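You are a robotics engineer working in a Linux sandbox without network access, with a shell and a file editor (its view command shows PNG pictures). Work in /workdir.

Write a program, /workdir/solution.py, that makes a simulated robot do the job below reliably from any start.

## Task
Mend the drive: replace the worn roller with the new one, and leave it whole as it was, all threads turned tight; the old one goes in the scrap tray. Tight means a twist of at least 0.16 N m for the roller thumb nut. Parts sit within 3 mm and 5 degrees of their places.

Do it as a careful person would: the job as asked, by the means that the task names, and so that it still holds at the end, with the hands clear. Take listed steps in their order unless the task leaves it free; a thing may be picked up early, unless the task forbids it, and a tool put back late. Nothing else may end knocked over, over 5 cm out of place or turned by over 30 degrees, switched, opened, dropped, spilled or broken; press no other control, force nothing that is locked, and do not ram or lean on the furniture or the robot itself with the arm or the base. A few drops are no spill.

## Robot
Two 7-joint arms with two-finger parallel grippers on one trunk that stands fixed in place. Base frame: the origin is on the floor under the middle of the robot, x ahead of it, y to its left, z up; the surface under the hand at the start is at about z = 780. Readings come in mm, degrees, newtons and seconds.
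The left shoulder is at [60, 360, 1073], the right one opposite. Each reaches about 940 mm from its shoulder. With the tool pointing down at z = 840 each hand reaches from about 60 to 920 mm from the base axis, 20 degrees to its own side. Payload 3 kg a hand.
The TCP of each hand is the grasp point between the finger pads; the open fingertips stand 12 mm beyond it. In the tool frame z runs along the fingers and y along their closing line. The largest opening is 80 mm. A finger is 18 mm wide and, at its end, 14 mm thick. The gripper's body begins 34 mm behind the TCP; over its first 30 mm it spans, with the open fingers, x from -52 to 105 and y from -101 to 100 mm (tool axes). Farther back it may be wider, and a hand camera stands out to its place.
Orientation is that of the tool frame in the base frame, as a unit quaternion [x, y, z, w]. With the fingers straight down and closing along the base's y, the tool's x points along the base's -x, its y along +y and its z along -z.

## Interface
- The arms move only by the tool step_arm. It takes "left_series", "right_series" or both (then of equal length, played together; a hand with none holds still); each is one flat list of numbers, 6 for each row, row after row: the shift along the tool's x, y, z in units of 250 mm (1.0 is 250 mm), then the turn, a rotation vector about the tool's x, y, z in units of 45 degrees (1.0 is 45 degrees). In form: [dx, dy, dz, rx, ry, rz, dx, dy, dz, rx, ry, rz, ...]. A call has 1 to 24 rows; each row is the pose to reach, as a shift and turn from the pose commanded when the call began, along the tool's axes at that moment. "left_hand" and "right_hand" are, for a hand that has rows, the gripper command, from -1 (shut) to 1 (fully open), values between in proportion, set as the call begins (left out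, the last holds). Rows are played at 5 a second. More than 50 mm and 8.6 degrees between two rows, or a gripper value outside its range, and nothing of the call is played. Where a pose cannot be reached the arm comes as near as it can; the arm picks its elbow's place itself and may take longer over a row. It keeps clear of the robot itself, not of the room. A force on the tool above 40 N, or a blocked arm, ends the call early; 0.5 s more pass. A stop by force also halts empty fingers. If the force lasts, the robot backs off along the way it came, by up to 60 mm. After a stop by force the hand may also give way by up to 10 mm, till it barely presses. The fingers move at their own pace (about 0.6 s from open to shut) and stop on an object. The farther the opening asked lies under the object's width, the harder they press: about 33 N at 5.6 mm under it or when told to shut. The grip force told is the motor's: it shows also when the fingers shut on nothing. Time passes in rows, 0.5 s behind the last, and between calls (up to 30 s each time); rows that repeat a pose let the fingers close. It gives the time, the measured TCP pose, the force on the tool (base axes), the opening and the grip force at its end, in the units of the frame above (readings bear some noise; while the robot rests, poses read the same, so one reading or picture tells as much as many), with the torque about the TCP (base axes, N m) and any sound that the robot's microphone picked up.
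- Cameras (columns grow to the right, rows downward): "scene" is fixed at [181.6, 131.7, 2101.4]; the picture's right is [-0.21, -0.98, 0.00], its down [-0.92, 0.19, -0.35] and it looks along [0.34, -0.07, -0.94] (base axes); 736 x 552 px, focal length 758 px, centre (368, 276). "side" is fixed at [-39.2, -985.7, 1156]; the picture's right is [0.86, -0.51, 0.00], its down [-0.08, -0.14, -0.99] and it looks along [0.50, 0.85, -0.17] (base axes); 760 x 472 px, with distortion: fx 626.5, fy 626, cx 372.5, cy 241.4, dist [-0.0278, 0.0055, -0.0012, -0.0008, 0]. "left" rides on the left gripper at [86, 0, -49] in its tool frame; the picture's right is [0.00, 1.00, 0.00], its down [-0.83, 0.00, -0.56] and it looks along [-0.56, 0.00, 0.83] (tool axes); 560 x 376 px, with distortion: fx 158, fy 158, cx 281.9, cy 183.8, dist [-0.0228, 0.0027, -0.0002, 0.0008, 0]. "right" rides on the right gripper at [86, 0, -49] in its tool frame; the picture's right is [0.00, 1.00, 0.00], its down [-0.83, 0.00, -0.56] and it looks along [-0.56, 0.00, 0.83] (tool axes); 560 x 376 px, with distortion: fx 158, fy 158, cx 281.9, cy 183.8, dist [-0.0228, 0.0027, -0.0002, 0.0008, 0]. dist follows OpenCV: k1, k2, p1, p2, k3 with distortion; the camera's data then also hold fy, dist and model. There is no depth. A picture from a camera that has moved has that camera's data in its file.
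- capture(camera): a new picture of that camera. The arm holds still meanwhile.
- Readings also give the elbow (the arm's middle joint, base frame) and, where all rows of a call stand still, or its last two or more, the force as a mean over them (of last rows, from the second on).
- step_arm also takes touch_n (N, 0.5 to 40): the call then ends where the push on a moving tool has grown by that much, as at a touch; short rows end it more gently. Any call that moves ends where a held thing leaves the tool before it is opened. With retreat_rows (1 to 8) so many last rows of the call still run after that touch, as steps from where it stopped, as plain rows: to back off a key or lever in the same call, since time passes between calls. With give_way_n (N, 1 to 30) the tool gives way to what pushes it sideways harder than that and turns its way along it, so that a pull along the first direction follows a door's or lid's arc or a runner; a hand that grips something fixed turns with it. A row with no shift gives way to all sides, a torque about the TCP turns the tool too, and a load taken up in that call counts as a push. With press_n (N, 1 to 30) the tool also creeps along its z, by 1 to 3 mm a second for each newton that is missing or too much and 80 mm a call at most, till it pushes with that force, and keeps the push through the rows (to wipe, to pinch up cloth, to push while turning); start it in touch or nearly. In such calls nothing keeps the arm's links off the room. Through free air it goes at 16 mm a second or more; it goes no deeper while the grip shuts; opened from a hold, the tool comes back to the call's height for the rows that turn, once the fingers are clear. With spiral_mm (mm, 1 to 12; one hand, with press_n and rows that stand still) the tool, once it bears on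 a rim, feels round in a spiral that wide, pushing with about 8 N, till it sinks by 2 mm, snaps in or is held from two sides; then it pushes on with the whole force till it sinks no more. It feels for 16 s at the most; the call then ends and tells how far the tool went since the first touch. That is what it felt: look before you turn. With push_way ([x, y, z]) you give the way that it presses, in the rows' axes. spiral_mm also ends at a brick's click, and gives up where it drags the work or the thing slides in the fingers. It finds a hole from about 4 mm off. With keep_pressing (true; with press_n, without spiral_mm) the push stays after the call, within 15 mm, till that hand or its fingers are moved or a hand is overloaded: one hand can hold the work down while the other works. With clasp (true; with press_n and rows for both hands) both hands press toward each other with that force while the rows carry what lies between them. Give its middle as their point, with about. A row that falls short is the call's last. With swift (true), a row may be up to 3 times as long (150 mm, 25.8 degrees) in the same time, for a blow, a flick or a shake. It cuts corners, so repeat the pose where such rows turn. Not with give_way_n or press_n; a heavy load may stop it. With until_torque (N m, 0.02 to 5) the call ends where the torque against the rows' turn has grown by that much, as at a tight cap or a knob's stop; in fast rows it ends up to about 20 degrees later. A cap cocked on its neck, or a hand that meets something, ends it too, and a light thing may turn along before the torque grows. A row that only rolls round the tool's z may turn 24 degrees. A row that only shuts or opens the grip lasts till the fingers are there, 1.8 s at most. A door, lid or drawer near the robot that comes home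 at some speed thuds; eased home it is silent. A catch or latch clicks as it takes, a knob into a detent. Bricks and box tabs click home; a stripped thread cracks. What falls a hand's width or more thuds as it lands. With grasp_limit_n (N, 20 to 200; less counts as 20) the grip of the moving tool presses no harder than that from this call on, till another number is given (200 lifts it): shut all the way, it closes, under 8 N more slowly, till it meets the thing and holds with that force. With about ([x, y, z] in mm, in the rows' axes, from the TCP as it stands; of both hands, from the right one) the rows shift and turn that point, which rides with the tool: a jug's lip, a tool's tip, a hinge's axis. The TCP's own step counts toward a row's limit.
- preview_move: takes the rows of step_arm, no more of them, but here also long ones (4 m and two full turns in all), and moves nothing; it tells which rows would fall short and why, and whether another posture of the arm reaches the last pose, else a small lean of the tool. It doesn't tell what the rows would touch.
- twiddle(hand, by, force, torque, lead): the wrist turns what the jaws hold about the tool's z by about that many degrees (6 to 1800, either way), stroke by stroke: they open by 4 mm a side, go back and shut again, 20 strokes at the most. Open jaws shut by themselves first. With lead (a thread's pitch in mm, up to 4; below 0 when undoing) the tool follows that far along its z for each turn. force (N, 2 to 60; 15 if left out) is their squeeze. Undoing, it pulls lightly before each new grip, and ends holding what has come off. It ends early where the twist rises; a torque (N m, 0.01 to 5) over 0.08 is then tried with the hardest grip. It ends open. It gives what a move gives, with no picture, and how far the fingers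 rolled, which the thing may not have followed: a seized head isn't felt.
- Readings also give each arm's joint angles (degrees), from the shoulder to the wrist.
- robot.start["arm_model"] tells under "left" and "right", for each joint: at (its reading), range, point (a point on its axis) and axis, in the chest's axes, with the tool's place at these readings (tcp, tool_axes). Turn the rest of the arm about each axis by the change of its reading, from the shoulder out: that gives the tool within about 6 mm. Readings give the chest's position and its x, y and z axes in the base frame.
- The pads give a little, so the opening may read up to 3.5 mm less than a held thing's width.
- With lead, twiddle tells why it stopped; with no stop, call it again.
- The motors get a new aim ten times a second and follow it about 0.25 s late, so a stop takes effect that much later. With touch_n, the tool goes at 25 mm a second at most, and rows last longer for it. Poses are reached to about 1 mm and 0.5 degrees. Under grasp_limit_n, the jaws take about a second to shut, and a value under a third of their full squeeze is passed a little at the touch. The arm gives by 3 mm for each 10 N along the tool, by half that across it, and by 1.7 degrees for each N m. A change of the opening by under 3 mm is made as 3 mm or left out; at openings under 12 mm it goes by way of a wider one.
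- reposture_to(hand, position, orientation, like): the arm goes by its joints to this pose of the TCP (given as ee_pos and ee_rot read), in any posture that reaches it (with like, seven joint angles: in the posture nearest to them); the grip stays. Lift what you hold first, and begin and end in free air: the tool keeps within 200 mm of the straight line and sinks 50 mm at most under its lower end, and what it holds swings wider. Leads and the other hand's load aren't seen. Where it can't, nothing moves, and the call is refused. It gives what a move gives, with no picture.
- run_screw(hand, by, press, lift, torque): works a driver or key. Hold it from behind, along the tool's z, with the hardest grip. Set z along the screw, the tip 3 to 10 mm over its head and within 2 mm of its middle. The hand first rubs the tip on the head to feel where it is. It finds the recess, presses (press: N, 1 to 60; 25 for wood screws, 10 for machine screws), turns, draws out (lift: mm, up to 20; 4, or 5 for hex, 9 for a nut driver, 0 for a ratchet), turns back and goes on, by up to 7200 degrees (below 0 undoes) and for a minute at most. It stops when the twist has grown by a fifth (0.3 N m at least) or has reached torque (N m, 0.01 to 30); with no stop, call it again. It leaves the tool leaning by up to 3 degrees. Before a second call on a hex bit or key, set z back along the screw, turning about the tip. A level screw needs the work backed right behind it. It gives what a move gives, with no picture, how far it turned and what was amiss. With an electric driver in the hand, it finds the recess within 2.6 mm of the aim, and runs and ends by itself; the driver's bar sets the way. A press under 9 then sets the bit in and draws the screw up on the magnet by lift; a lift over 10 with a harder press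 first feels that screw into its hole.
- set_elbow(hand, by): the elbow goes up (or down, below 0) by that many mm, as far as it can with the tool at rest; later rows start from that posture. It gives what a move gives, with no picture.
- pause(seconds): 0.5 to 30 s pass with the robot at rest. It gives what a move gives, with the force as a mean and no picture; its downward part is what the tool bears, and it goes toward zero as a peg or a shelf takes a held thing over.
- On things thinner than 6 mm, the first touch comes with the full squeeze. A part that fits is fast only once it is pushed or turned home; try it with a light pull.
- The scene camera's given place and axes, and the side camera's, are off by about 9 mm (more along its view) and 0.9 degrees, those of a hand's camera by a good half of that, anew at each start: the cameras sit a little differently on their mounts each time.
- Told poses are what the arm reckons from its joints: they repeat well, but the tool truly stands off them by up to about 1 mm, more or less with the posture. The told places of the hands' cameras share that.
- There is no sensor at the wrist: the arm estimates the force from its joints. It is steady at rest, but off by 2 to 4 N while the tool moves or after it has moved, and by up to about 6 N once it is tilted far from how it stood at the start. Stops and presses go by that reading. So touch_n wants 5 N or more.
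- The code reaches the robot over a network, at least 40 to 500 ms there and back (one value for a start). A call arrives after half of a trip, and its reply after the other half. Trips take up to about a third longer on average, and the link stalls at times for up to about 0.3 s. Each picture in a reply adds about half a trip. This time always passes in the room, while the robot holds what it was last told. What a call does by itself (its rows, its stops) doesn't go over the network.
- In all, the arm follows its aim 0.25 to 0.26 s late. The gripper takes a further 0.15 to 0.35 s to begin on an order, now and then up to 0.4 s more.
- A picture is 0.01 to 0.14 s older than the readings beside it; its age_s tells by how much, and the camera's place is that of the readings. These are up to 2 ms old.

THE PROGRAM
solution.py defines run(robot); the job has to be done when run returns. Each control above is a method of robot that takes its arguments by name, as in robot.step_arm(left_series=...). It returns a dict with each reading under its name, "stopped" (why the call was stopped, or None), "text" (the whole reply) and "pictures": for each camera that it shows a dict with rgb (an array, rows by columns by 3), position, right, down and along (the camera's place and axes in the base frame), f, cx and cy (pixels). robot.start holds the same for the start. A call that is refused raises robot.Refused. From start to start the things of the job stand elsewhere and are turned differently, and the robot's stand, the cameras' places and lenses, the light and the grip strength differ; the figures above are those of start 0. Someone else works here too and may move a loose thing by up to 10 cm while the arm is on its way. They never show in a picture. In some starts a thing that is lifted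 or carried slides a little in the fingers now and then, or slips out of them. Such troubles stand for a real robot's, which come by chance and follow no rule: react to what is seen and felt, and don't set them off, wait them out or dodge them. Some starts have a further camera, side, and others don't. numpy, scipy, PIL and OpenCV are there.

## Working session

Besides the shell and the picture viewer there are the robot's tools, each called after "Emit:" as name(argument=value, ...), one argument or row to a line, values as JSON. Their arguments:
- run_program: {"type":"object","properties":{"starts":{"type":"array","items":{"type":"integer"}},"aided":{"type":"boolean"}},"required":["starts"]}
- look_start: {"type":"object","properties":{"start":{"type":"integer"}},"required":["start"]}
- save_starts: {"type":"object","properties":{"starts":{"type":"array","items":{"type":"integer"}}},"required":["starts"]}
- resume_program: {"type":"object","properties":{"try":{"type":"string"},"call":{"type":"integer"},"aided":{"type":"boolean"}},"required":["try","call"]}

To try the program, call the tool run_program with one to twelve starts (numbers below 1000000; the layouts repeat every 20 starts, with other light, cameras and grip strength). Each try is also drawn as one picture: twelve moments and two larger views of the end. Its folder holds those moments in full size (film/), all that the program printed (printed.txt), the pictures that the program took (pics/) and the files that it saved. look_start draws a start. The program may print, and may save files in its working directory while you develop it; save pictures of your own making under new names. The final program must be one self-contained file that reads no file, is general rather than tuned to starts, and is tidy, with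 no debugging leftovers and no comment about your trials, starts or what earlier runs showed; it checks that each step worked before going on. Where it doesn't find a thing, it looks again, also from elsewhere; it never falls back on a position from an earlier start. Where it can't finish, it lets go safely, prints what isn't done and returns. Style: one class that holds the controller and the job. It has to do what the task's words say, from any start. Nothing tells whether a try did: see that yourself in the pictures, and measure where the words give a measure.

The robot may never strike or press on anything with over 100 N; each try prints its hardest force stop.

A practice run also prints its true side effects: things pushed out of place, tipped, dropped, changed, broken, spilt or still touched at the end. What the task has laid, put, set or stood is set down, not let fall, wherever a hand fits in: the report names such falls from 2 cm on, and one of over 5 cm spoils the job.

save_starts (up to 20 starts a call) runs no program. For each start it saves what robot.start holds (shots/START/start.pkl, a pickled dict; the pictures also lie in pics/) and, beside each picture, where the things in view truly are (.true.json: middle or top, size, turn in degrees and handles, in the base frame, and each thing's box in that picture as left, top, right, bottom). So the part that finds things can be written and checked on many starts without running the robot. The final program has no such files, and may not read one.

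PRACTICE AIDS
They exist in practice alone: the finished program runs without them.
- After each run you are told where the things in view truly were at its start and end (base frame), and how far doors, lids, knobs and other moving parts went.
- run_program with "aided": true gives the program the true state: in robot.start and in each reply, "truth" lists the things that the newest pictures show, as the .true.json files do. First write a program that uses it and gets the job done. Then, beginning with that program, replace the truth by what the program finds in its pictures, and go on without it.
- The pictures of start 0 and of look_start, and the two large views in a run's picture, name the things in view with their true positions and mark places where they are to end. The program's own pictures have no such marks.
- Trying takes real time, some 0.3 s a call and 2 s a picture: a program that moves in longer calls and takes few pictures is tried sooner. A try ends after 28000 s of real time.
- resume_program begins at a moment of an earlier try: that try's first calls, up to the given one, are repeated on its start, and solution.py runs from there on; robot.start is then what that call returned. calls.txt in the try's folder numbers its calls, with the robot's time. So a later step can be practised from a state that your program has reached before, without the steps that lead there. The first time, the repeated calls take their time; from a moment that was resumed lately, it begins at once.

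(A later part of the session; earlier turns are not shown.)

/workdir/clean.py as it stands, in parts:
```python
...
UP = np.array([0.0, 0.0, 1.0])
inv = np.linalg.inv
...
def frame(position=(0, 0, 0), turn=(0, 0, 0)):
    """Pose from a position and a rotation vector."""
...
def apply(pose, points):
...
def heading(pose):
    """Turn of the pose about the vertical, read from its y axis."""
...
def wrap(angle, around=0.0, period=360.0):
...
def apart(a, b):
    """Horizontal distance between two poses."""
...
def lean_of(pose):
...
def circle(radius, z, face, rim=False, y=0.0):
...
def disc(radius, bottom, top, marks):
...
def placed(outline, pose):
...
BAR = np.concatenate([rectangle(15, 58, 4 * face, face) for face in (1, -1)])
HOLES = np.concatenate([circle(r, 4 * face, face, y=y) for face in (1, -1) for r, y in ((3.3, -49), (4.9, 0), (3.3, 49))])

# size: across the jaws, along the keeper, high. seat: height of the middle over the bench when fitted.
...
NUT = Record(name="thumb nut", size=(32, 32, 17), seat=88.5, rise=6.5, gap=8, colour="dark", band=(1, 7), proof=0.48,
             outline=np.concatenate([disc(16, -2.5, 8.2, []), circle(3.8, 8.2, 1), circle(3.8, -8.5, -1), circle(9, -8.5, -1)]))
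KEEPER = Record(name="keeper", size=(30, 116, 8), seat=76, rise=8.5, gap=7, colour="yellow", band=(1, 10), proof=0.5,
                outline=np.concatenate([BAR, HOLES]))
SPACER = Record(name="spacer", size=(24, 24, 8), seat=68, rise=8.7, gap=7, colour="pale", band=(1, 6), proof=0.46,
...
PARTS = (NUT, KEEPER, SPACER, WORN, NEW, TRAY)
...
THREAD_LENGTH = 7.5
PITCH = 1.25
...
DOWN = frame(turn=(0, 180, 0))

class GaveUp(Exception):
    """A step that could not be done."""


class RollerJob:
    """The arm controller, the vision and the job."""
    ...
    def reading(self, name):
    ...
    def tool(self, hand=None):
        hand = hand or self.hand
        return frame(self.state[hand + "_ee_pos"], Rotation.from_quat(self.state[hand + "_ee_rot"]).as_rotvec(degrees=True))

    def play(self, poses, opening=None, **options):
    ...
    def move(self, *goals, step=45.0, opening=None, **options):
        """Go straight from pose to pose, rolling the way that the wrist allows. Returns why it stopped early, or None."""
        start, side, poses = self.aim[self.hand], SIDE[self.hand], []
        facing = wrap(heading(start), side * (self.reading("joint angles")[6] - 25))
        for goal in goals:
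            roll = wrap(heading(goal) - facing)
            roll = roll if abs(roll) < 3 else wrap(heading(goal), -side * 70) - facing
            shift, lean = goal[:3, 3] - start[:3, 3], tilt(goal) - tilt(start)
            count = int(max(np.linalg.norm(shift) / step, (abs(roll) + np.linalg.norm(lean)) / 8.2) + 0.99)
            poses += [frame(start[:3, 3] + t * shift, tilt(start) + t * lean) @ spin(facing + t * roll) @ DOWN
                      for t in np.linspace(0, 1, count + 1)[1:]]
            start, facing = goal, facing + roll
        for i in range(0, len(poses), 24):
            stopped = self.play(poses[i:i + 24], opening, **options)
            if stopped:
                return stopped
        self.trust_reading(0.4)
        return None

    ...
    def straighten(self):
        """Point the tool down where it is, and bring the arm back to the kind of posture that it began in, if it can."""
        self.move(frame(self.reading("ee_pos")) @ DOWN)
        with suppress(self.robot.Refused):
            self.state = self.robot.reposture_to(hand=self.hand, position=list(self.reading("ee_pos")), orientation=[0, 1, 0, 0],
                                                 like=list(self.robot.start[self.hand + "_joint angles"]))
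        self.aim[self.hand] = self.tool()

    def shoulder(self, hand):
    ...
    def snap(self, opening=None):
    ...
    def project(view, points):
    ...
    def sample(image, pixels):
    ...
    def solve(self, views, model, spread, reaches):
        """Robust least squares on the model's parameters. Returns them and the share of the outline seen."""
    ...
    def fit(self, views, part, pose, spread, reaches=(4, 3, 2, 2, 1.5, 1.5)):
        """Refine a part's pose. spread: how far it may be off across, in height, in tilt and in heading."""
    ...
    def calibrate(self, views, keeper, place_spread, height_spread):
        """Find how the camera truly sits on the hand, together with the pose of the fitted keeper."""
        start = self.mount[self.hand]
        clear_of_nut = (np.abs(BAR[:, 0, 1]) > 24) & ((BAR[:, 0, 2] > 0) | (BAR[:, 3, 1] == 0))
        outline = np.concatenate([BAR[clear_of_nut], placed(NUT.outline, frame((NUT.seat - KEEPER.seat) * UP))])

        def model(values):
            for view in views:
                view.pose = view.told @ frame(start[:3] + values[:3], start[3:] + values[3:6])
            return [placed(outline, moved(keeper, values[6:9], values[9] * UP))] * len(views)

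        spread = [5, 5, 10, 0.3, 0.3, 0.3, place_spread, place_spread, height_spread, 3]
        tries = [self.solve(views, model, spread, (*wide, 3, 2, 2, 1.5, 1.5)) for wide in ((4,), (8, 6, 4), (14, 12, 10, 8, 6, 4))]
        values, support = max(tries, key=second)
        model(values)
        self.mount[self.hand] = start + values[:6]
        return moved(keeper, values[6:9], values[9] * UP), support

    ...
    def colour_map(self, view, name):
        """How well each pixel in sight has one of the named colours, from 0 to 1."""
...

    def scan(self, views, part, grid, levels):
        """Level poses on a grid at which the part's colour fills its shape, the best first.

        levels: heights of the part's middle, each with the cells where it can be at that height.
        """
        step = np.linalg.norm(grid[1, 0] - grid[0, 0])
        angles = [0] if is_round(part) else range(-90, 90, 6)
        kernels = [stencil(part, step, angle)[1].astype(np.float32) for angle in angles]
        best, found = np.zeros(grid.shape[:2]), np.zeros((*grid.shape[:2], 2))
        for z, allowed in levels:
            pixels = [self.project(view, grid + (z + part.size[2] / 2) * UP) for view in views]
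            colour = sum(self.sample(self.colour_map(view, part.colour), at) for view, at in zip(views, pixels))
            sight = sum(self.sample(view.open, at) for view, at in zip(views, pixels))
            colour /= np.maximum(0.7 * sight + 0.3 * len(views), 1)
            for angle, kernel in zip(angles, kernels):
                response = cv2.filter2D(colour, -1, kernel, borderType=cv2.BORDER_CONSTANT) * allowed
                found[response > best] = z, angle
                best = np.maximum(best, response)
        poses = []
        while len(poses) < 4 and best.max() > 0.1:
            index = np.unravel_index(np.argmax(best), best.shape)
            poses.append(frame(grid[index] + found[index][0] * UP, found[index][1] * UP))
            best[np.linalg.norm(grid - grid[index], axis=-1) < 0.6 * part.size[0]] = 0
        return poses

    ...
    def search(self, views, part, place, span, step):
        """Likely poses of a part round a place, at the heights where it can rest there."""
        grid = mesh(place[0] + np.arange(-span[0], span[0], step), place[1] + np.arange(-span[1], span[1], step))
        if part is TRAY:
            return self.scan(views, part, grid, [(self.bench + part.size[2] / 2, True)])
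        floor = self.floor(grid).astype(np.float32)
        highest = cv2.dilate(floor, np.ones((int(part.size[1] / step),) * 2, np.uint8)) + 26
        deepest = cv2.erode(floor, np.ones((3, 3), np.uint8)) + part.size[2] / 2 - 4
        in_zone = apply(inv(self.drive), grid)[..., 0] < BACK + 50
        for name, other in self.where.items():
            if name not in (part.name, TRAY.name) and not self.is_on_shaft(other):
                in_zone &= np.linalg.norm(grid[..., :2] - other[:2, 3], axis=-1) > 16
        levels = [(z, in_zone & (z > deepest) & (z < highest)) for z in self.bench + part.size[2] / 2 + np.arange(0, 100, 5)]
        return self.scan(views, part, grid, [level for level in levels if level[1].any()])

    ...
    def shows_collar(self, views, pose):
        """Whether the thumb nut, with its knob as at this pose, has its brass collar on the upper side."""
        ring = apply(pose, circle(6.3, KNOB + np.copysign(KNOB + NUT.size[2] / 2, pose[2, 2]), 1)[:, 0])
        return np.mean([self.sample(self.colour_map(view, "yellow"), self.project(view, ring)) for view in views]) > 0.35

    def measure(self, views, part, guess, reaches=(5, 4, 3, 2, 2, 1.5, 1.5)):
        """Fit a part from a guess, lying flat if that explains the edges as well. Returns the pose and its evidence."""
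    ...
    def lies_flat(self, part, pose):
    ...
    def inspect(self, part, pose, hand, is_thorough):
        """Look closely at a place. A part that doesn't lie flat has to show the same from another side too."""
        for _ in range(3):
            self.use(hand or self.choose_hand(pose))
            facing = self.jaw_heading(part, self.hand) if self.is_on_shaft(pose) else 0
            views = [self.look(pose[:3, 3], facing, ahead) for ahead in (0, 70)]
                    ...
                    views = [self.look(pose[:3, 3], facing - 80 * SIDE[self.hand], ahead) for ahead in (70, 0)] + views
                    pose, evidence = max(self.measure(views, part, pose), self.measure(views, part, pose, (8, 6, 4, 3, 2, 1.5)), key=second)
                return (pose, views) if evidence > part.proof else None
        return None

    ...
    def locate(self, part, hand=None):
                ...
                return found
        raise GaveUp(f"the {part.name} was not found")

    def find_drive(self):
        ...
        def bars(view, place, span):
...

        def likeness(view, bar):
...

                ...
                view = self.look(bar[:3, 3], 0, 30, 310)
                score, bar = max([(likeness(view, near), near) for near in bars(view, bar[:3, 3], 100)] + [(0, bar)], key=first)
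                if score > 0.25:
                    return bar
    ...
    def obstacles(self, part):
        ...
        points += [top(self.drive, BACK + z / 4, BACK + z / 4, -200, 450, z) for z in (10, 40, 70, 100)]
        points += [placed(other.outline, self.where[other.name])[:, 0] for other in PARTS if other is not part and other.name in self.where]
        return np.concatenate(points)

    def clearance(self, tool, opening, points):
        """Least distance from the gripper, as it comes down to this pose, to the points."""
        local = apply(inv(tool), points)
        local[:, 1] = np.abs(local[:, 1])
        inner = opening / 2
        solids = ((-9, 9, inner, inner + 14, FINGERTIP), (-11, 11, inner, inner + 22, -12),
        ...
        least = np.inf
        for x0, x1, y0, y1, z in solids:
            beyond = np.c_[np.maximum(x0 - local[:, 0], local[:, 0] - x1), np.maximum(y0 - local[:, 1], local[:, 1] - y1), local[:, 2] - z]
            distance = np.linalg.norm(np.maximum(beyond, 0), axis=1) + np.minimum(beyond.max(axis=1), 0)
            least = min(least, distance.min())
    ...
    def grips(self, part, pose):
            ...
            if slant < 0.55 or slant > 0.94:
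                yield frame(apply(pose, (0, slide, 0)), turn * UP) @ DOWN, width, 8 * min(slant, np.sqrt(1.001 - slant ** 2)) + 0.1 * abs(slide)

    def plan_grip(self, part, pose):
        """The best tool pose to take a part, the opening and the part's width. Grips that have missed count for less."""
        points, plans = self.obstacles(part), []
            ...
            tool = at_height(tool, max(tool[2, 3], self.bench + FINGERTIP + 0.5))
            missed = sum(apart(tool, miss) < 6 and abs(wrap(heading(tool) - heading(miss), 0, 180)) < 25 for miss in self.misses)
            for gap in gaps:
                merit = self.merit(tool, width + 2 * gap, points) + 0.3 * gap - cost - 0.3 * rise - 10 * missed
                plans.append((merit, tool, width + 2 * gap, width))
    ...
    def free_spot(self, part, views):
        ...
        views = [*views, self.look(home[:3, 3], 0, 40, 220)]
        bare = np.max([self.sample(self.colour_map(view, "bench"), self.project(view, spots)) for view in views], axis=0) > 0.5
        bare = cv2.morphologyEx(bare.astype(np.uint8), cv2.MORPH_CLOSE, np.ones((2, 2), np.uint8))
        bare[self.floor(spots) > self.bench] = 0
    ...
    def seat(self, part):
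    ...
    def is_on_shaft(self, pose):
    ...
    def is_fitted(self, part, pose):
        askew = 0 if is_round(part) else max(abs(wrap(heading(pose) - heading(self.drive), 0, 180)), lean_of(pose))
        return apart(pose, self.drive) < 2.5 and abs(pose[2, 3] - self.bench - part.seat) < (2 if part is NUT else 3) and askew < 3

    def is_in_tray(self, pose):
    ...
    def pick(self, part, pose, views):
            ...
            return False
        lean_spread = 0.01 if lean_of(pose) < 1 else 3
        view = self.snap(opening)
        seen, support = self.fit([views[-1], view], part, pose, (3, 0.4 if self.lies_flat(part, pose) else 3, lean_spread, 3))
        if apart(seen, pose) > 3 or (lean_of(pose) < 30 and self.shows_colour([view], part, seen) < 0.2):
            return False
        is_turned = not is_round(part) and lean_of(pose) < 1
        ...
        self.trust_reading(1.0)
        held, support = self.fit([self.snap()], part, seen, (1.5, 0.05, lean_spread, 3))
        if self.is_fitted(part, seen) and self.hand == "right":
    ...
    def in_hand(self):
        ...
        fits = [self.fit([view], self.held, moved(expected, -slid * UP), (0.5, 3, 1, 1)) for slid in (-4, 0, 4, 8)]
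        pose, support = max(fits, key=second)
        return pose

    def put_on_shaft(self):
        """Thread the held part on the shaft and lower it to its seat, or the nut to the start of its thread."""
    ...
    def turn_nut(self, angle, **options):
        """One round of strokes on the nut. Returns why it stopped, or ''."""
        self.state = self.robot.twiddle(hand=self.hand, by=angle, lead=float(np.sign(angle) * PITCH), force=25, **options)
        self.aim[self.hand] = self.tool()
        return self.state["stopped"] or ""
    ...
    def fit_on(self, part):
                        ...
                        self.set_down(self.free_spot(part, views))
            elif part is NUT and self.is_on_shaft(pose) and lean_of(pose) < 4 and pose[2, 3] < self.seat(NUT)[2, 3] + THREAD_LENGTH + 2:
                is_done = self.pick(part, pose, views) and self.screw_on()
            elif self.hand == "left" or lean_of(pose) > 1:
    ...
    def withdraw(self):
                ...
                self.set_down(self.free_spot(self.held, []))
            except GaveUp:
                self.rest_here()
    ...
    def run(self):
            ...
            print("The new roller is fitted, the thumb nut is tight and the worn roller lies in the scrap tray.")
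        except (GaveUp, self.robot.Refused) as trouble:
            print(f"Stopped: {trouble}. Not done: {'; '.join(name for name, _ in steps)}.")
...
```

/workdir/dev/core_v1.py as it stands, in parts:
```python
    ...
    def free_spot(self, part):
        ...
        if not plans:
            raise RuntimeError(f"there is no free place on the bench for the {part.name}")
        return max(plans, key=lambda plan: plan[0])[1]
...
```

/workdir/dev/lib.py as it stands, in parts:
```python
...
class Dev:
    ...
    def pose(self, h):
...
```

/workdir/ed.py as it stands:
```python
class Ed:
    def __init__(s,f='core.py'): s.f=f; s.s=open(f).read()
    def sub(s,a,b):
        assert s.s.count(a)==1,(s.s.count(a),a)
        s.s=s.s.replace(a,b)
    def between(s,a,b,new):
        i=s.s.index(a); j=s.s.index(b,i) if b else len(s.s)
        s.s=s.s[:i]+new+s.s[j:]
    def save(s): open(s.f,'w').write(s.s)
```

```bash
cd /workdir && python - <<'E'
from ed import Ed
e=Ed('clean.py')
e.sub('''HOLES = np.concatenate([circle(r, 4 * face, face, y=y) for face in (1, -1) for r, y in ((3.3, -49), (4.9, 0), (3.3, 49))])
''','''HOLES = np.concatenate([circle(radius, 4 * face, face, y=y) for face in (1, -1)
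                        for radius, y in ((3.3, -49), (4.9, 0), (3.3, 49))])
''')
e.sub('''             outline=np.concatenate([disc(16, -2.5, 8.2, []), circle(3.8, 8.2, 1), circle(3.8, -8.5, -1), circle(9, -8.5, -1)]))
''','''             outline=np.concatenate([disc(16, -2.5, 8.2, []), circle(3.8, 8.2, 1), circle(3.8, -8.5, -1),
                                     circle(9, -8.5, -1)]))
''')
e.sub('''        return frame(self.state[hand + "_ee_pos"], Rotation.from_quat(self.state[hand + "_ee_rot"]).as_rotvec(degrees=True))
''','''        turn = Rotation.from_quat(self.state[hand + "_ee_rot"]).as_rotvec(degrees=True)
        return frame(self.state[hand + "_ee_pos"], turn)
''')
e.sub('''"""Go straight from pose to pose, rolling the way that the wrist allows. Returns why it stopped early, or None."""''',
'''"""Go straight from pose to pose, rolling as the wrist allows. Returns why it stopped early, or None."""''')
e.sub('''"""Point the tool down where it is, and bring the arm back to the kind of posture that it began in, if it can."""''',
'''"""Point the tool down where it is, and return the arm to the kind of posture that it began in, if it can."""''')
e.sub('''            self.state = self.robot.reposture_to(hand=self.hand, position=list(self.reading("ee_pos")), orientation=[0, 1, 0, 0],
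                                                 like=list(self.robot.start[self.hand + "_joint angles"]))
''','''            self.state = self.robot.reposture_to(hand=self.hand, position=list(self.reading("ee_pos")),
                                                 orientation=[0, 1, 0, 0],
                                                 like=list(self.robot.start[self.hand + "_joint angles"]))
''')
e.sub('''        tries = [self.solve(views, model, spread, (*wide, 3, 2, 2, 1.5, 1.5)) for wide in ((4,), (8, 6, 4), (14, 12, 10, 8, 6, 4))]
        values, support = max(tries, key=second)
''','''        solutions = [self.solve(views, model, spread, (*wide, 3, 2, 2, 1.5, 1.5))
                     for wide in ((4,), (8, 6, 4), (14, 12, 10, 8, 6, 4))]
        values, support = max(solutions, key=second)
''')
e.sub('''        levels = [(z, in_zone & (z > deepest) & (z < highest)) for z in self.bench + part.size[2] / 2 + np.arange(0, 100, 5)]
''','''        heights = self.bench + part.size[2] / 2 + np.arange(0, 100, 5)
        levels = [(z, in_zone & (z > deepest) & (z < highest)) for z in heights]
''')
e.sub('''        return np.mean([self.sample(self.colour_map(view, "yellow"), self.project(view, ring)) for view in views]) > 0.35
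''','''        return np.mean([self.colour_at(view, "yellow", ring) for view in views]) > 0.35
''')
e.sub('''    def scan(self, views, part, grid, levels):
''','''    def colour_at(self, view, name, points):
        return self.sample(self.colour_map(view, name), self.project(view, points))

    def scan(self, views, part, grid, levels):
''')
e.sub('''                    pose, evidence = max(self.measure(views, part, pose), self.measure(views, part, pose, (8, 6, 4, 3, 2, 1.5)), key=second)
''','''                    pose, evidence = max(self.measure(views, part, pose),
                                         self.measure(views, part, pose, (8, 6, 4, 3, 2, 1.5)), key=second)
''')
e.sub('''                score, bar = max([(likeness(view, near), near) for near in bars(view, bar[:3, 3], 100)] + [(0, bar)], key=first)
''','''                nearer = [(likeness(view, near), near) for near in bars(view, bar[:3, 3], 100)]
                score, bar = max(nearer, key=first, default=(0, bar))
''')
e.sub('''        points += [placed(other.outline, self.where[other.name])[:, 0] for other in PARTS if other is not part and other.name in self.where]
''','''        points += [placed(other.outline, self.where[other.name])[:, 0]
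                   for other in PARTS if other is not part and other.name in self.where]
''')
e.sub('''        local = apply(inv(tool), points)
        local[:, 1] = np.abs(local[:, 1])
''','''        x, y, z = apply(inv(tool), points).T
''')
e.sub('''        for x0, x1, y0, y1, z in solids:
            beyond = np.c_[np.maximum(x0 - local[:, 0], local[:, 0] - x1), np.maximum(y0 - local[:, 1], local[:, 1] - y1), local[:, 2] - z]
''','''        for x0, x1, y0, y1, front in solids:
            beyond = np.c_[np.maximum(x0 - x, x - x1), np.maximum(y0 - abs(y), abs(y) - y1), z - front]
''')
e.sub('''                yield frame(apply(pose, (0, slide, 0)), turn * UP) @ DOWN, width, 8 * min(slant, np.sqrt(1.001 - slant ** 2)) + 0.1 * abs(slide)
''','''                cost = 8 * min(slant, np.sqrt(1.001 - slant ** 2)) + 0.1 * abs(slide)
                yield frame(apply(pose, (0, slide, 0)), turn * UP) @ DOWN, width, cost
''')
e.sub('''"""The best tool pose to take a part, the opening and the part's width. Grips that have missed count for less."""''',
'''"""The best tool pose to take a part, the opening and the part's width. Grips that missed count for less."""''')
e.sub('''            missed = sum(apart(tool, miss) < 6 and abs(wrap(heading(tool) - heading(miss), 0, 180)) < 25 for miss in self.misses)
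''','''            missed = sum(apart(tool, miss) < 6 and abs(wrap(heading(tool) - heading(miss), 0, 180)) < 25
                         for miss in self.misses)
''')
e.sub('''        bare = np.max([self.sample(self.colour_map(view, "bench"), self.project(view, spots)) for view in views], axis=0) > 0.5
''','''        bare = np.max([self.colour_at(view, "bench", spots) for view in views], axis=0) > 0.5
''')
e.sub('''        return apart(pose, self.drive) < 2.5 and abs(pose[2, 3] - self.bench - part.seat) < (2 if part is NUT else 3) and askew < 3
''','''        off_seat = abs(pose[2, 3] - self.bench - part.seat)
        return apart(pose, self.drive) < 2.5 and off_seat < (2 if part is NUT else 3) and askew < 3

    def is_on_thread(self, pose):
        top = self.seat(NUT)[2, 3] + THREAD_LENGTH + 2
        return self.is_on_shaft(pose) and lean_of(pose) < 4 and pose[2, 3] < top
''')
e.sub('''            elif part is NUT and self.is_on_shaft(pose) and lean_of(pose) < 4 and pose[2, 3] < self.seat(NUT)[2, 3] + THREAD_LENGTH + 2:
''','''            elif part is NUT and self.is_on_thread(pose):
''')
e.sub('''        lean_spread = 0.01 if lean_of(pose) < 1 else 3
        view = self.snap(opening)
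        seen, support = self.fit([views[-1], view], part, pose, (3, 0.4 if self.lies_flat(part, pose) else 3, lean_spread, 3))
''','''        lean_spread = 0.01 if lean_of(pose) < 1 else 3
        height_spread = 0.4 if self.lies_flat(part, pose) else 3
        view = self.snap(opening)
        seen, _ = self.fit([views[-1], view], part, pose, (3, height_spread, lean_spread, 3))
''')
e.sub('''        held, support = self.fit([self.snap()], part, seen''','''        held, _ = self.fit([self.snap()], part, seen''')
e.sub('''        pose, support = max(fits, key=second)
        return pose

''','''        return max(fits, key=second)[0]

''')
e.sub('''        self.state = self.robot.twiddle(hand=self.hand, by=angle, lead=float(np.sign(angle) * PITCH), force=25, **options)
''','''        lead = float(np.sign(angle) * PITCH)
        self.state = self.robot.twiddle(hand=self.hand, by=angle, lead=lead, force=25, **options)
''')
e.sub('''class GaveUp(Exception):
    """A step that could not be done."""


''','')
e.s=e.s.replace('raise GaveUp(','raise RuntimeError(').replace('except GaveUp:','except RuntimeError:').replace('except (GaveUp, self.robot.Refused)','except (RuntimeError, self.robot.Refused)')
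e.save()
for i,l in enumerate(e.s.splitlines(),1):
    if len(l)>120: print(i,len(l),l)
E
grep -n "GaveUp\|note" clean.py; python - <<'E'
import ast,sys
src=open('/workdir/clean.py').read()
t=ast.parse(src)
# unused locals / globals / methods
names=[n.id for n in ast.walk(t) if isinstance(n,ast.Name) and isinstance(n.ctx,ast.Load)]
attrs=[n.attr for n in ast.walk(t) if isinstance(n,ast.Attribute)]
for n in t.body:
    if isinstance(n,ast.FunctionDef) and n.name not in names: print('unused fn',n.name)
    if isinstance(n,ast.Assign):
        for x in ast.walk(n.targets[0]):
            if isinstance(x,ast.Name) and x.id not in names: print('unused const',x.id)
    if isinstance(n,ast.ClassDef):
        for m in n.body:
            if isinstance(m,ast.FunctionDef) and m.name not in attrs: print('unused method',m.name)
for f in ast.walk(t):
    if isinstance(f,ast.FunctionDef):
        st={x.id for x in ast.walk(f) if isinstance(x,ast.Name) and isinstance(x.ctx,ast.Store)}|{a.arg for a in f.args.args}
        ld={x.id for x in ast.walk(f) if isinstance(x,ast.Name) and isinstance(x.ctx,ast.Load)}
        if st-ld-{'_'}: print(f.name,st-ld-{'_'})
E
```

```text
800:        """Take a part, and note how it sits in the jaws. Returns whether it is held."""
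unused method __init__
unused fn run
colour_map {'self'}
clearance {'self'}
```

```bash
cd /workdir && sed -i 's/Take a part, and note how it sits in the jaws/Take a part, and measure how it sits in the jaws/' clean.py && cp clean.py solution.py && python -c "import solution" && wc -l solution.py
```

```text
1118 solution.py
```

Emit:
run_program(
  starts=[100,101,102,103,104,105,106,107,108,109,110,111],
)

```text
start 100: the program ran to its end; ended at 833 s after 379 calls; force stops 0; side effects: none; picture: runs/021_start100/film.png
truly, at the start (base frame, mm): new roller middle [616.0, -185.0, 787.0], turned 161.0 degrees; roller keeper middle [601.0, -50.0, 856.0], turned -90.0 degrees; roller thumb nut middle [601.0, -50.0, 869.0], turned -90.0 degrees; worn roller middle [601.0, -50.0, 837.0], turned -90.0 degrees; scrap tray top [590.0, 135.0, 784.0], turned -90.0 degrees; scrap tray middle [590.0, 135.0, 793.0], turned -90.0 degrees; cross screwdriver middle [580.0, 335.0, 795.0], turned -77.0 degrees; hook-up wire middle [828.0, -263.0, 781.0]; insulating tape middle [774.0, 183.0, 789.0], turned -111.0 degrees
truly, at the end (base frame, mm): new roller middle [601.0, -50.0, 837.0], turned 12.0 degrees; roller keeper middle [601.0, -51.0, 856.0], turned -90.0 degrees; roller thumb nut middle [601.0, -50.0, 869.0], turned -91.0 degrees; worn roller middle [590.0, 134.0, 791.0], turned -90.0 degrees; scrap tray top [590.0, 135.0, 784.0], turned -90.0 degrees; cross screwdriver middle [580.0, 335.0, 795.0], turned -77.0 degrees
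truly, parts that move: circuit breaker lever turns from 0 (shut) to 50 (open) degrees: -0 at the start, -0 to -0 on the way, -0 at the end
The new roller is fitted, the thumb nut is tight and the worn roller lies in the scrap tray.

start 101: the program ran to its end; ended at 815 s after 392 calls; force stops 0; side effects: none; picture: runs/021_start101/film.png
truly, at the start (base frame, mm): new roller middle [645.0, -229.0, 787.0], turned 134.0 degrees; roller keeper middle [701.0, -50.0, 856.0], turned -90.0 degrees; roller thumb nut middle [701.0, -50.0, 869.0], turned -90.0 degrees; worn roller middle [701.0, -50.0, 837.0], turned -90.0 degrees; scrap tray top [690.0, 135.0, 784.0], turned -90.0 degrees; cross screwdriver middle [680.0, 335.0, 795.0], turned -77.0 degrees; scrap tray middle [690.0, 135.0, 793.0], turned -90.0 degrees; insulating tape middle [873.0, 183.0, 789.0], turned -111.0 degrees
truly, at the end (base frame, mm): new roller middle [701.0, -50.0, 837.0], turned 135.0 degrees; roller spacer middle [701.0, -50.0, 848.0], turned 13.0 degrees; roller keeper middle [702.0, -50.0, 856.0], turned -90.0 degrees; roller thumb nut middle [701.0, -50.0, 869.0], turned -67.0 degrees; worn roller middle [690.0, 135.0, 791.0], turned -91.0 degrees; scrap tray top [691.0, 135.0, 784.0], turned -90.0 degrees; cross screwdriver middle [680.0, 335.0, 795.0], turned -77.0 degrees
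truly, parts that move: circuit breaker lever turns from 0 (shut) to 50 (open) degrees: -0 at the start, -0 to -0 on the way, -0 at the end
The new roller is fitted, the thumb nut is tight and the worn roller lies in the scrap tray.

start 102: the program ran to its end; ended at 916 s after 342 calls; force stops 0; side effects: none; picture: runs/021_start102/film.png
truly, at the start (base frame, mm): new roller middle [655.0, -232.0, 787.0], turned -54.0 degrees; roller spacer middle [601.0, -100.0, 848.0], turned -90.0 degrees; roller keeper middle [601.0, -100.0, 856.0], turned -90.0 degrees; roller thumb nut middle [601.0, -100.0, 869.0], turned -90.0 degrees; worn roller middle [601.0, -100.0, 837.0], turned -90.0 degrees; scrap tray top [590.0, 85.0, 784.0], turned -90.0 degrees; insulating tape middle [774.0, 133.0, 789.0], turned -111.0 degrees; scrap tray middle [590.0, 85.0, 793.0], turned -90.0 degrees; cross screwdriver middle [580.0, 285.0, 795.0], turned -77.0 degrees; pliers middle [809.0, 321.0, 788.0], turned -108.0 degrees; drive leaflet middle [957.0, -61.0, 913.0], turned -92.0 degrees
truly, at the end (base frame, mm): new roller middle [601.0, -100.0, 837.0], turned -144.0 degrees; roller spacer middle [601.0, -100.0, 848.0], turned -90.0 degrees; roller keeper middle [601.0, -101.0, 856.0], turned -90.0 degrees; roller thumb nut middle [601.0, -100.0, 869.0], turned -92.0 degrees; worn roller middle [591.0, 84.0, 791.0], turned -90.0 degrees; scrap tray top [591.0, 85.0, 784.0], turned -90.0 degrees; cross screwdriver middle [580.0, 285.0, 795.0], turned -77.0 degrees
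The new roller is fitted, the thumb nut is tight and the worn roller lies in the scrap tray.

start 103: the program ran to its end; ended at 838 s after 350 calls; force stops 0; side effects: none; picture: runs/021_start103/film.png
truly, at the start (base frame, mm): new roller middle [603.0, 22.0, 787.0], turned 98.0 degrees; roller keeper middle [701.0, 0.0, 856.0], turned -90.0 degrees; roller thumb nut middle [701.0, 0.0, 869.0], turned -90.0 degrees; worn roller middle [701.0, 0.0, 837.0], turned -90.0 degrees; scrap tray top [690.0, 185.0, 784.0], turned -90.0 degrees; scrap tray middle [690.0, 185.0, 793.0], turned -90.0 degrees; cross screwdriver middle [680.0, 385.0, 795.0], turned -77.0 degrees; insulating tape middle [873.0, 233.0, 789.0], turned -111.0 degrees
truly, at the end (base frame, mm): new roller middle [701.0, 0.0, 837.0], turned 98.0 degrees; roller keeper middle [701.0, 0.0, 856.0], turned -90.0 degrees; roller thumb nut middle [701.0, 0.0, 869.0], turned 89.0 degrees; worn roller middle [686.0, 184.0, 791.0], turned -90.0 degrees; scrap tray top [690.0, 185.0, 784.0], turned -90.0 degrees; cross screwdriver middle [680.0, 385.0, 795.0], turned -77.0 degrees
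The new roller is fitted, the thumb nut is tight and the worn roller lies in the scrap tray.

start 104: the program ran to its end; ended at 776 s after 353 calls; force stops 0; side effects: none; picture: runs/021_start104/film.png
truly, at the start (base frame, mm): new roller middle [674.0, -209.0, 787.0], turned 169.0 degrees; roller keeper middle [701.0, 0.0, 856.0], turned -90.0 degrees; roller thumb nut middle [701.0, 0.0, 869.0], turned -90.0 degrees; worn roller middle [701.0, 0.0, 837.0], turned -90.0 degrees; scrap tray top [690.0, 185.0, 784.0], turned -90.0 degrees; scrap tray middle [690.0, 185.0, 793.0], turned -90.0 degrees; cross screwdriver middle [680.0, 385.0, 795.0], turned -77.0 degrees
truly, at the end (base frame, mm): new roller middle [701.0, 0.0, 837.0], turned 169.0 degrees; roller keeper middle [701.0, 0.0, 856.0], turned -90.0 degrees; roller thumb nut middle [701.0, 0.0, 869.0], turned -102.0 degrees; worn roller middle [690.0, 185.0, 791.0], turned -90.0 degrees; scrap tray top [691.0, 185.0, 784.0], turned -90.0 degrees; cross screwdriver middle [680.0, 385.0, 795.0], turned -77.0 degrees
truly, parts that move: circuit breaker lever turns from 0 (shut) to 50 (open) degrees: -0 at the start, -0 to -0 on the way, -0 at the end
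The new roller is fitted, the thumb nut is tight and the worn roller lies in the scrap tray.

start 105: the program ran to its end; ended at 806 s after 352 calls; force stops 0; side effects: none; picture: runs/021_start105/film.png
truly, at the start (base frame, mm): new roller middle [743.0, -225.0, 787.0], turned 114.0 degrees; roller spacer middle [701.0, -50.0, 848.0], turned -90.0 degrees; roller keeper middle [701.0, -50.0, 856.0], turned -90.0 degrees; roller thumb nut middle [701.0, -50.0, 869.0], turned -90.0 degrees; worn roller middle [701.0, -50.0, 837.0], turned -90.0 degrees; scrap tray top [690.0, 135.0, 784.0], turned -90.0 degrees; cross screwdriver middle [680.0, 335.0, 795.0], turned -77.0 degrees; scrap tray middle [690.0, 135.0, 793.0], turned -90.0 degrees; insulating tape middle [873.0, 183.0, 789.0], turned -111.0 degrees
truly, at the end (base frame, mm): new roller middle [701.0, -50.0, 837.0], turned 65.0 degrees; roller spacer middle [701.0, -50.0, 848.0], turned -100.0 degrees; roller keeper middle [702.0, -50.0, 856.0], turned -90.0 degrees; roller thumb nut middle [701.0, -50.0, 869.0], turned 90.0 degrees; worn roller middle [690.0, 135.0, 791.0], turned -90.0 degrees; scrap tray top [691.0, 135.0, 784.0], turned -90.0 degrees; cross screwdriver middle [680.0, 335.0, 795.0], turned -77.0 degrees
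truly, parts that move: circuit breaker lever turns from 0 (shut) to 50 (open) degrees: -0 at the start, -0 to -0 on the way, -0 at the end
The new roller is fitted, the thumb nut is tight and the worn roller lies in the scrap tray.

start 106: the program ran to its end; ended at 787 s after 340 calls; force stops 0; side effects: none; picture: runs/021_start106/film.png
truly, at the start (base frame, mm): new roller middle [632.0, -283.0, 787.0], turned 70.0 degrees; roller keeper middle [601.0, -100.0, 856.0], turned -90.0 degrees; roller thumb nut middle [601.0, -100.0, 869.0], turned -90.0 degrees; worn roller middle [601.0, -100.0, 837.0], turned -90.0 degrees; scrap tray top [590.0, 85.0, 784.0], turned -90.0 degrees; scrap tray middle [590.0, 85.0, 793.0], turned -90.0 degrees; cross screwdriver middle [580.0, 285.0, 795.0], turned -77.0 degrees; hook-up wire middle [828.0, -313.0, 781.0]
truly, at the end (base frame, mm): new roller middle [601.0, -101.0, 837.0], turned 50.0 degrees; roller keeper middle [601.0, -100.0, 856.0], turned -90.0 degrees; roller thumb nut middle [601.0, -100.0, 869.0], turned -32.0 degrees; worn roller middle [590.0, 85.0, 791.0], turned -90.0 degrees; scrap tray top [590.0, 85.0, 784.0], turned -90.0 degrees; cross screwdriver middle [580.0, 285.0, 795.0], turned -77.0 degrees
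truly, parts that move: circuit breaker lever turns from 0 (shut) to 50 (open) degrees: -0 at the start, -0 to -0 on the way, -0 at the end
The new roller is fitted, the thumb nut is tight and the worn roller lies in the scrap tray.

start 107: the program ran to its end; ended at 832 s after 366 calls; force stops 0; side effects: none; picture: runs/021_start107/film.png
truly, at the start (base frame, mm): new roller middle [649.0, -177.0, 787.0], turned -122.0 degrees; roller spacer middle [701.0, 50.0, 848.0], turned -90.0 degrees; roller keeper middle [701.0, 50.0, 856.0], turned -90.0 degrees; roller thumb nut middle [701.0, 50.0, 869.0], turned -90.0 degrees; worn roller middle [701.0, 50.0, 837.0], turned -90.0 degrees; scrap tray top [690.0, 235.0, 784.0], turned -90.0 degrees; scrap tray middle [690.0, 235.0, 793.0], turned -90.0 degrees; cross screwdriver middle [680.0, 435.0, 795.0], turned -77.0 degrees; insulating tape middle [874.0, 283.0, 789.0], turned -111.0 degrees
truly, at the end (base frame, mm): new roller middle [701.0, 50.0, 837.0], turned -122.0 degrees; roller spacer middle [701.0, 50.0, 848.0], turned -90.0 degrees; roller keeper middle [701.0, 50.0, 856.0], turned -90.0 degrees; roller thumb nut middle [701.0, 50.0, 869.0], turned -91.0 degrees; worn roller middle [691.0, 234.0, 791.0], turned -90.0 degrees; scrap tray top [690.0, 235.0, 784.0], turned -90.0 degrees; cross screwdriver middle [680.0, 435.0, 795.0], turned -77.0 degrees; scrap tray middle [690.0, 235.0, 793.0], turned -90.0 degrees
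truly, parts that move: circuit breaker lever turns from 0 (shut) to 50 (open) degrees: -0 at the start, -0 to -0 on the way, -0 at the end
The new roller is fitted, the thumb nut is tight and the worn roller lies in the scrap tray.

start 108: the program ran to its end; ended at 777 s after 349 calls; force stops 0; side effects: none; picture: runs/021_start108/film.png
truly, at the start (base frame, mm): new roller middle [645.0, -218.0, 787.0], turned 15.0 degrees; roller keeper middle [601.0, 50.0, 856.0], turned -90.0 degrees; roller thumb nut middle [601.0, 50.0, 869.0], turned -90.0 degrees; worn roller middle [601.0, 50.0, 837.0], turned -90.0 degrees; scrap tray top [590.0, 235.0, 784.0], turned -90.0 degrees; scrap tray middle [590.0, 235.0, 793.0], turned -90.0 degrees; cross screwdriver middle [580.0, 435.0, 795.0], turned -77.0 degrees; insulating tape middle [774.0, 283.0, 789.0], turned -111.0 degrees; hook-up wire middle [828.0, -163.0, 781.0]
truly, at the end (base frame, mm): new roller middle [601.0, 50.0, 837.0], turned 14.0 degrees; roller keeper middle [601.0, 50.0, 856.0], turned -90.0 degrees; roller thumb nut middle [601.0, 50.0, 869.0], turned -20.0 degrees; worn roller middle [591.0, 235.0, 791.0], turned -90.0 degrees; scrap tray top [591.0, 235.0, 784.0], turned -90.0 degrees; cross screwdriver middle [580.0, 435.0, 795.0], turned -77.0 degrees; scrap tray middle [591.0, 235.0, 793.0], turned -90.0 degrees
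truly, parts that move: circuit breaker lever turns from 0 (shut) to 50 (open) degrees: -0 at the start, -0 to -0 on the way, -0 at the end
The new roller is fitted, the thumb nut is tight and the worn roller lies in the scrap tray.

start 109: the program ran to its end; ended at 766 s after 365 calls; force stops 0; side effects: none; picture: runs/021_start109/film.png
truly, at the start (base frame, mm): new roller middle [769.0, -193.0, 787.0], turned -35.0 degrees; roller keeper middle [751.0, 0.0, 856.0], turned -90.0 degrees; roller thumb nut middle [751.0, 0.0, 869.0], turned -90.0 degrees; worn roller middle [751.0, 0.0, 837.0], turned -90.0 degrees; scrap tray top [740.0, 185.0, 784.0], turned -90.0 degrees; scrap tray middle [740.0, 185.0, 793.0], turned -90.0 degrees
truly, at the end (base frame, mm): new roller middle [751.0, 0.0, 837.0], turned -55.0 degrees; roller keeper middle [751.0, -1.0, 856.0], turned -90.0 degrees; roller thumb nut middle [751.0, 0.0, 869.0], turned -90.0 degrees; worn roller middle [740.0, 184.0, 791.0], turned -90.0 degrees; scrap tray top [741.0, 185.0, 784.0], turned -90.0 degrees; cross screwdriver middle [730.0, 385.0, 795.0], turned -77.0 degrees
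truly, parts that move: circuit breaker lever turns from 0 (shut) to 50 (open) degrees: -0 at the start, -0 to -0 on the way, -0 at the end
The new roller is fitted, the thumb nut is tight and the worn roller lies in the scrap tray.

start 110: the program ran to its end; ended at 849 s after 381 calls; force stops 0; side effects: none; picture: runs/021_start110/film.png
truly, at the start (base frame, mm): new roller middle [490.0, -44.0, 787.0], turned 36.0 degrees; roller keeper middle [551.0, 100.0, 856.0], turned -90.0 degrees; roller thumb nut middle [551.0, 100.0, 869.0], turned -90.0 degrees; worn roller middle [551.0, 100.0, 837.0], turned -90.0 degrees; scrap tray top [540.0, 285.0, 784.0], turned -90.0 degrees; scrap tray middle [540.0, 285.0, 793.0], turned -90.0 degrees; cross screwdriver middle [530.0, 485.0, 795.0], turned -77.0 degrees; insulating tape middle [724.0, 333.0, 789.0], turned -111.0 degrees; hook-up wire middle [778.0, -113.0, 781.0]
truly, at the end (base frame, mm): new roller middle [551.0, 100.0, 837.0], turned -24.0 degrees; roller spacer middle [551.0, 100.0, 848.0], turned -90.0 degrees; roller keeper middle [551.0, 100.0, 856.0], turned -90.0 degrees; roller thumb nut middle [551.0, 100.0, 869.0], turned -10.0 degrees; worn roller middle [539.0, 285.0, 791.0], turned -95.0 degrees; scrap tray top [540.0, 285.0, 784.0], turned -90.0 degrees; cross screwdriver middle [530.0, 485.0, 795.0], turned -77.0 degrees; scrap tray middle [540.0, 285.0, 793.0], turned -90.0 degrees; insulating tape middle [724.0, 333.0, 789.0], turned -111.0 degrees; pliers middle [759.0, 521.0, 788.0], turned -108.0 degrees
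truly, parts that move: circuit breaker lever turns from 0 (shut) to 50 (open) degrees: -0 at the start, -0 to -0 on the way, -0 at the end
The new roller is fitted, the thumb nut is tight and the worn roller lies in the scrap tray.

start 111: the program ran to its end; ended at 807 s after 354 calls; force stops 0; side effects: none; picture: runs/021_start111/film.png
truly, at the start (base frame, mm): new roller middle [677.0, -278.0, 787.0], turned -114.0 degrees; roller keeper middle [601.0, -50.0, 856.0], turned -90.0 degrees; roller thumb nut middle [601.0, -50.0, 869.0], turned -90.0 degrees; worn roller middle [601.0, -50.0, 837.0], turned -90.0 degrees; scrap tray top [590.0, 135.0, 784.0], turned -90.0 degrees; scrap tray middle [590.0, 135.0, 793.0], turned -90.0 degrees; insulating tape middle [774.0, 183.0, 789.0], turned -111.0 degrees; cross screwdriver middle [580.0, 335.0, 795.0], turned -77.0 degrees; hook-up wire middle [828.0, -263.0, 781.0]; pliers middle [809.0, 371.0, 788.0], turned -108.0 degrees; drive leaflet middle [1019.0, 51.0, 913.0], turned -90.0 degrees; bit case middle [880.0, -445.0, 794.0], turned -85.0 degrees
truly, at the end (base frame, mm): new roller middle [601.0, -50.0, 837.0], turned 174.0 degrees; roller keeper middle [601.0, -51.0, 856.0], turned -90.0 degrees; roller thumb nut middle [601.0, -50.0, 869.0], turned 89.0 degrees; worn roller middle [590.0, 135.0, 791.0], turned -90.0 degrees; scrap tray top [590.0, 135.0, 784.0], turned -90.0 degrees; cross screwdriver middle [580.0, 335.0, 795.0], turned -77.0 degrees
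truly, parts that move: circuit breaker lever turns from 0 (shut) to 50 (open) degrees: -0 at the start, -0 to -0 on the way, -0 at the end
The new roller is fitted, the thumb nut is tight and the worn roller lies in the scrap tray.
```

View /workdir/runs/021_start100/film.png

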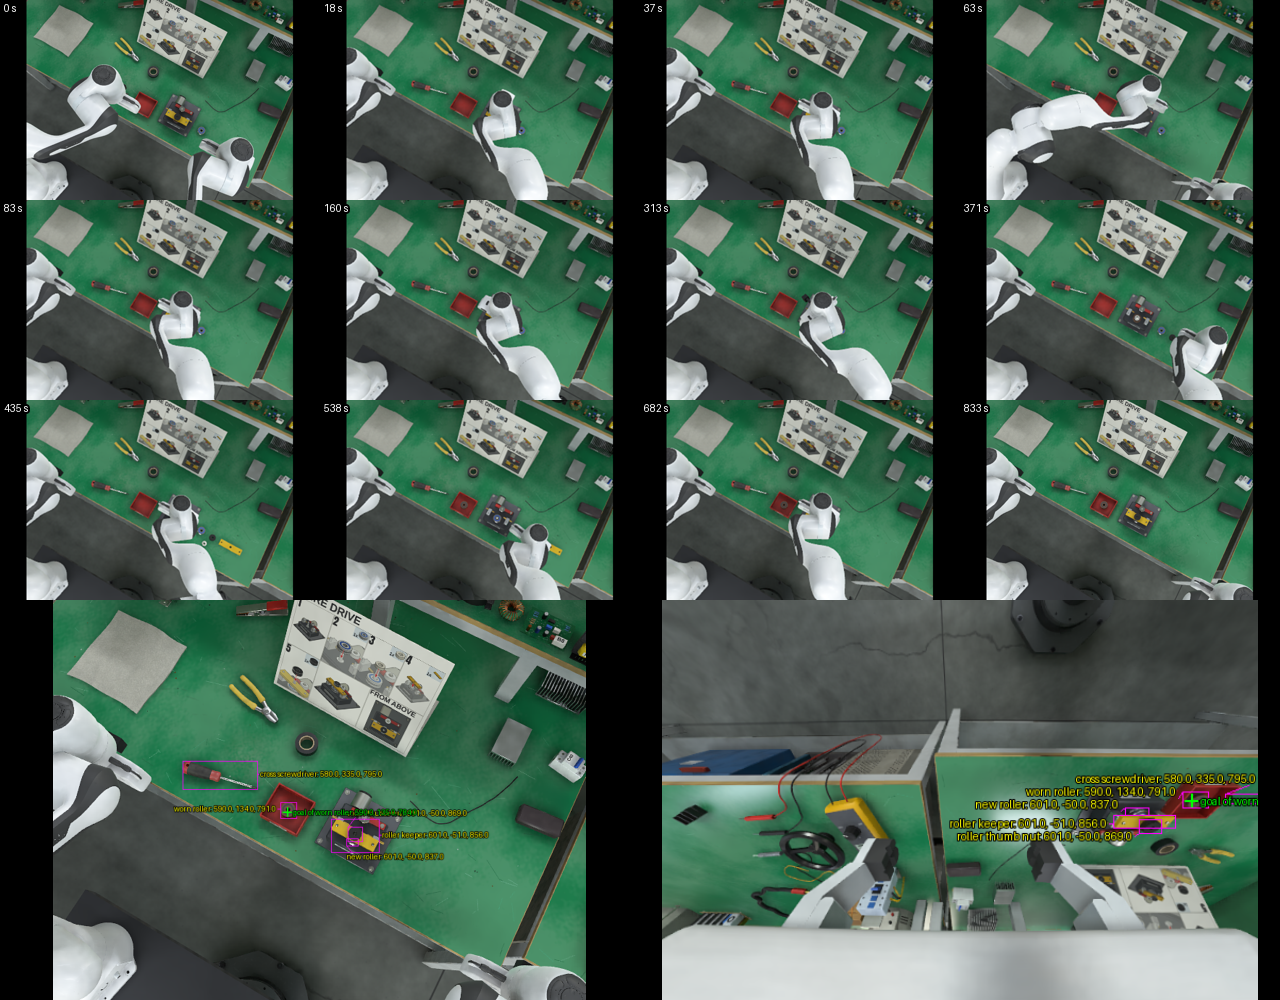

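```bash
cd /workdir; ls runs/021_start100 runs/021_start100/film; ls runs/021_start100/pics | head -5; ls runs/021_start100/pics | wc -l; tail -60 runs/021_start100/calls.txt | cut -c1-220
```

```text
runs/021_start100:
calls.txt
film
film.png
pics
printed.txt
solution.py

runs/021_start100/film:
00_0s.png
01_18s.png
02_37s.png
03_63s.png
04_83s.png
05_160s.png
06_313s.png
07_371s.png
08_435s.png
09_538s.png
10_682s.png
11_833s.png
000_left.json
000_left.png
000_right.json
000_right.png
000_scene.json
194
320 600.0 s step_arm
321 601.3 s step_arm
322 601.5 s capture
323 602.7 s step_arm
324 603.6 s step_arm
325 603.8 s capture
326 608.1 s step_arm
327 609.0 s step_arm
328 609.2 s capture
329 610.3 s step_arm
330 611.2 s step_arm
331 611.4 s capture
332 613.3 s step_arm
333 614.8 s step_arm
334 615.7 s step_arm
335 615.9 s capture
336 617.9 s step_arm
337 619.4 s step_arm
338 620.2 s step_arm
339 620.4 s capture
340 621.6 s step_arm
341 623.5 s step_arm
342 624.3 s step_arm
343 626.9 s step_arm
344 627.8 s step_arm
345 628.0 s capture
346 682.0 s twiddle
347 682.9 s step_arm
348 683.0 s capture
349 684.0 s step_arm
350 738.1 s twiddle
351 739.0 s step_arm
352 739.2 s capture
353 740.2 s step_arm
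354 802.6 s twiddle
355 803.5 s step_arm
356 803.6 s capture
357 805.2 s step_arm
358 806.4 s step_arm
359 807.7 s step_arm
360 809.0 s step_arm
361 810.3 s step_arm
362 811.6 s step_arm
363 812.5 s step_arm
364 812.6 s capture
365 814.2 s step_arm
366 816.2 s step_arm
367 817.5 s step_arm
368 818.7 s step_arm
369 820.0 s step_arm
370 821.1 s step_arm
371 822.0 s step_arm
372 823.4 s step_arm
373 824.7 s step_arm
374 824.9 s capture
375 826.0 s step_arm
376 826.9 s step_arm
377 827.0 s capture
378 828.8 s step_arm
379 832.4 s step_arm
```

```bash
cd /workdir && cat > endcheck.py <<'E'
import sys,glob,os,json
import numpy as np,cv2
run=sys.argv[1]
ds=sorted(glob.glob(f'runs/{run}_start*'))
tiles=[]
for d in ds:
    f=sorted(glob.glob(d+'/film/*.png'))[-1]
    im=cv2.imread(f)
    im=cv2.resize(im,(480,360),interpolation=cv2.INTER_AREA)
    cv2.putText(im,d[-3:],(5,20),0,0.7,(0,255,255),2)
    tiles.append(im)
while len(tiles)%4: tiles.append(tiles[0]*0)
cv2.imwrite('v/end_%s.png'%run,np.vstack([np.hstack(tiles[i:i+4]) for i in range(0,len(tiles),4)]))
E
python endcheck.py 021; ls runs/021_start100/pics | tail -70 | grep png | tr '\n' ' '; cat runs/021_start100/pics/$(ls runs/021_start100/pics | grep json | tail -1)
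```

```text
261_right.png 265_right.png 271_right.png 276_right.png 279_right.png 282_right.png 285_right.png 289_right.png 296_right.png 302_right.png 307_right.png 310_right.png 313_right.png 316_right.png 320_right.png 325_right.png 328_right.png 331_right.png 334_right.png 338_right.png 342_right.png 347_right.png 353_right.png 356_right.png 359_right.png 362_right.png 366_right.png 370_right.png 376_right.png 380_right.png 385_right.png 390_right.png 398_right.png 408_right.png 411_right.png {"position": [585.0, -50.1, 952.0], "right": [-0.0107, 0.9999, 0.0012], "down": [0.8255, 0.0081, 0.5644], "along": [0.5643, 0.007, -0.8255], "f": 158.0, "cx": 281.9, "cy": 183.8, "fy": 158.0, "dist": [-0.0228, 0.0027, -0.0002, 0.0008, 0], "model": "radial", "age_s": 0.043}
```

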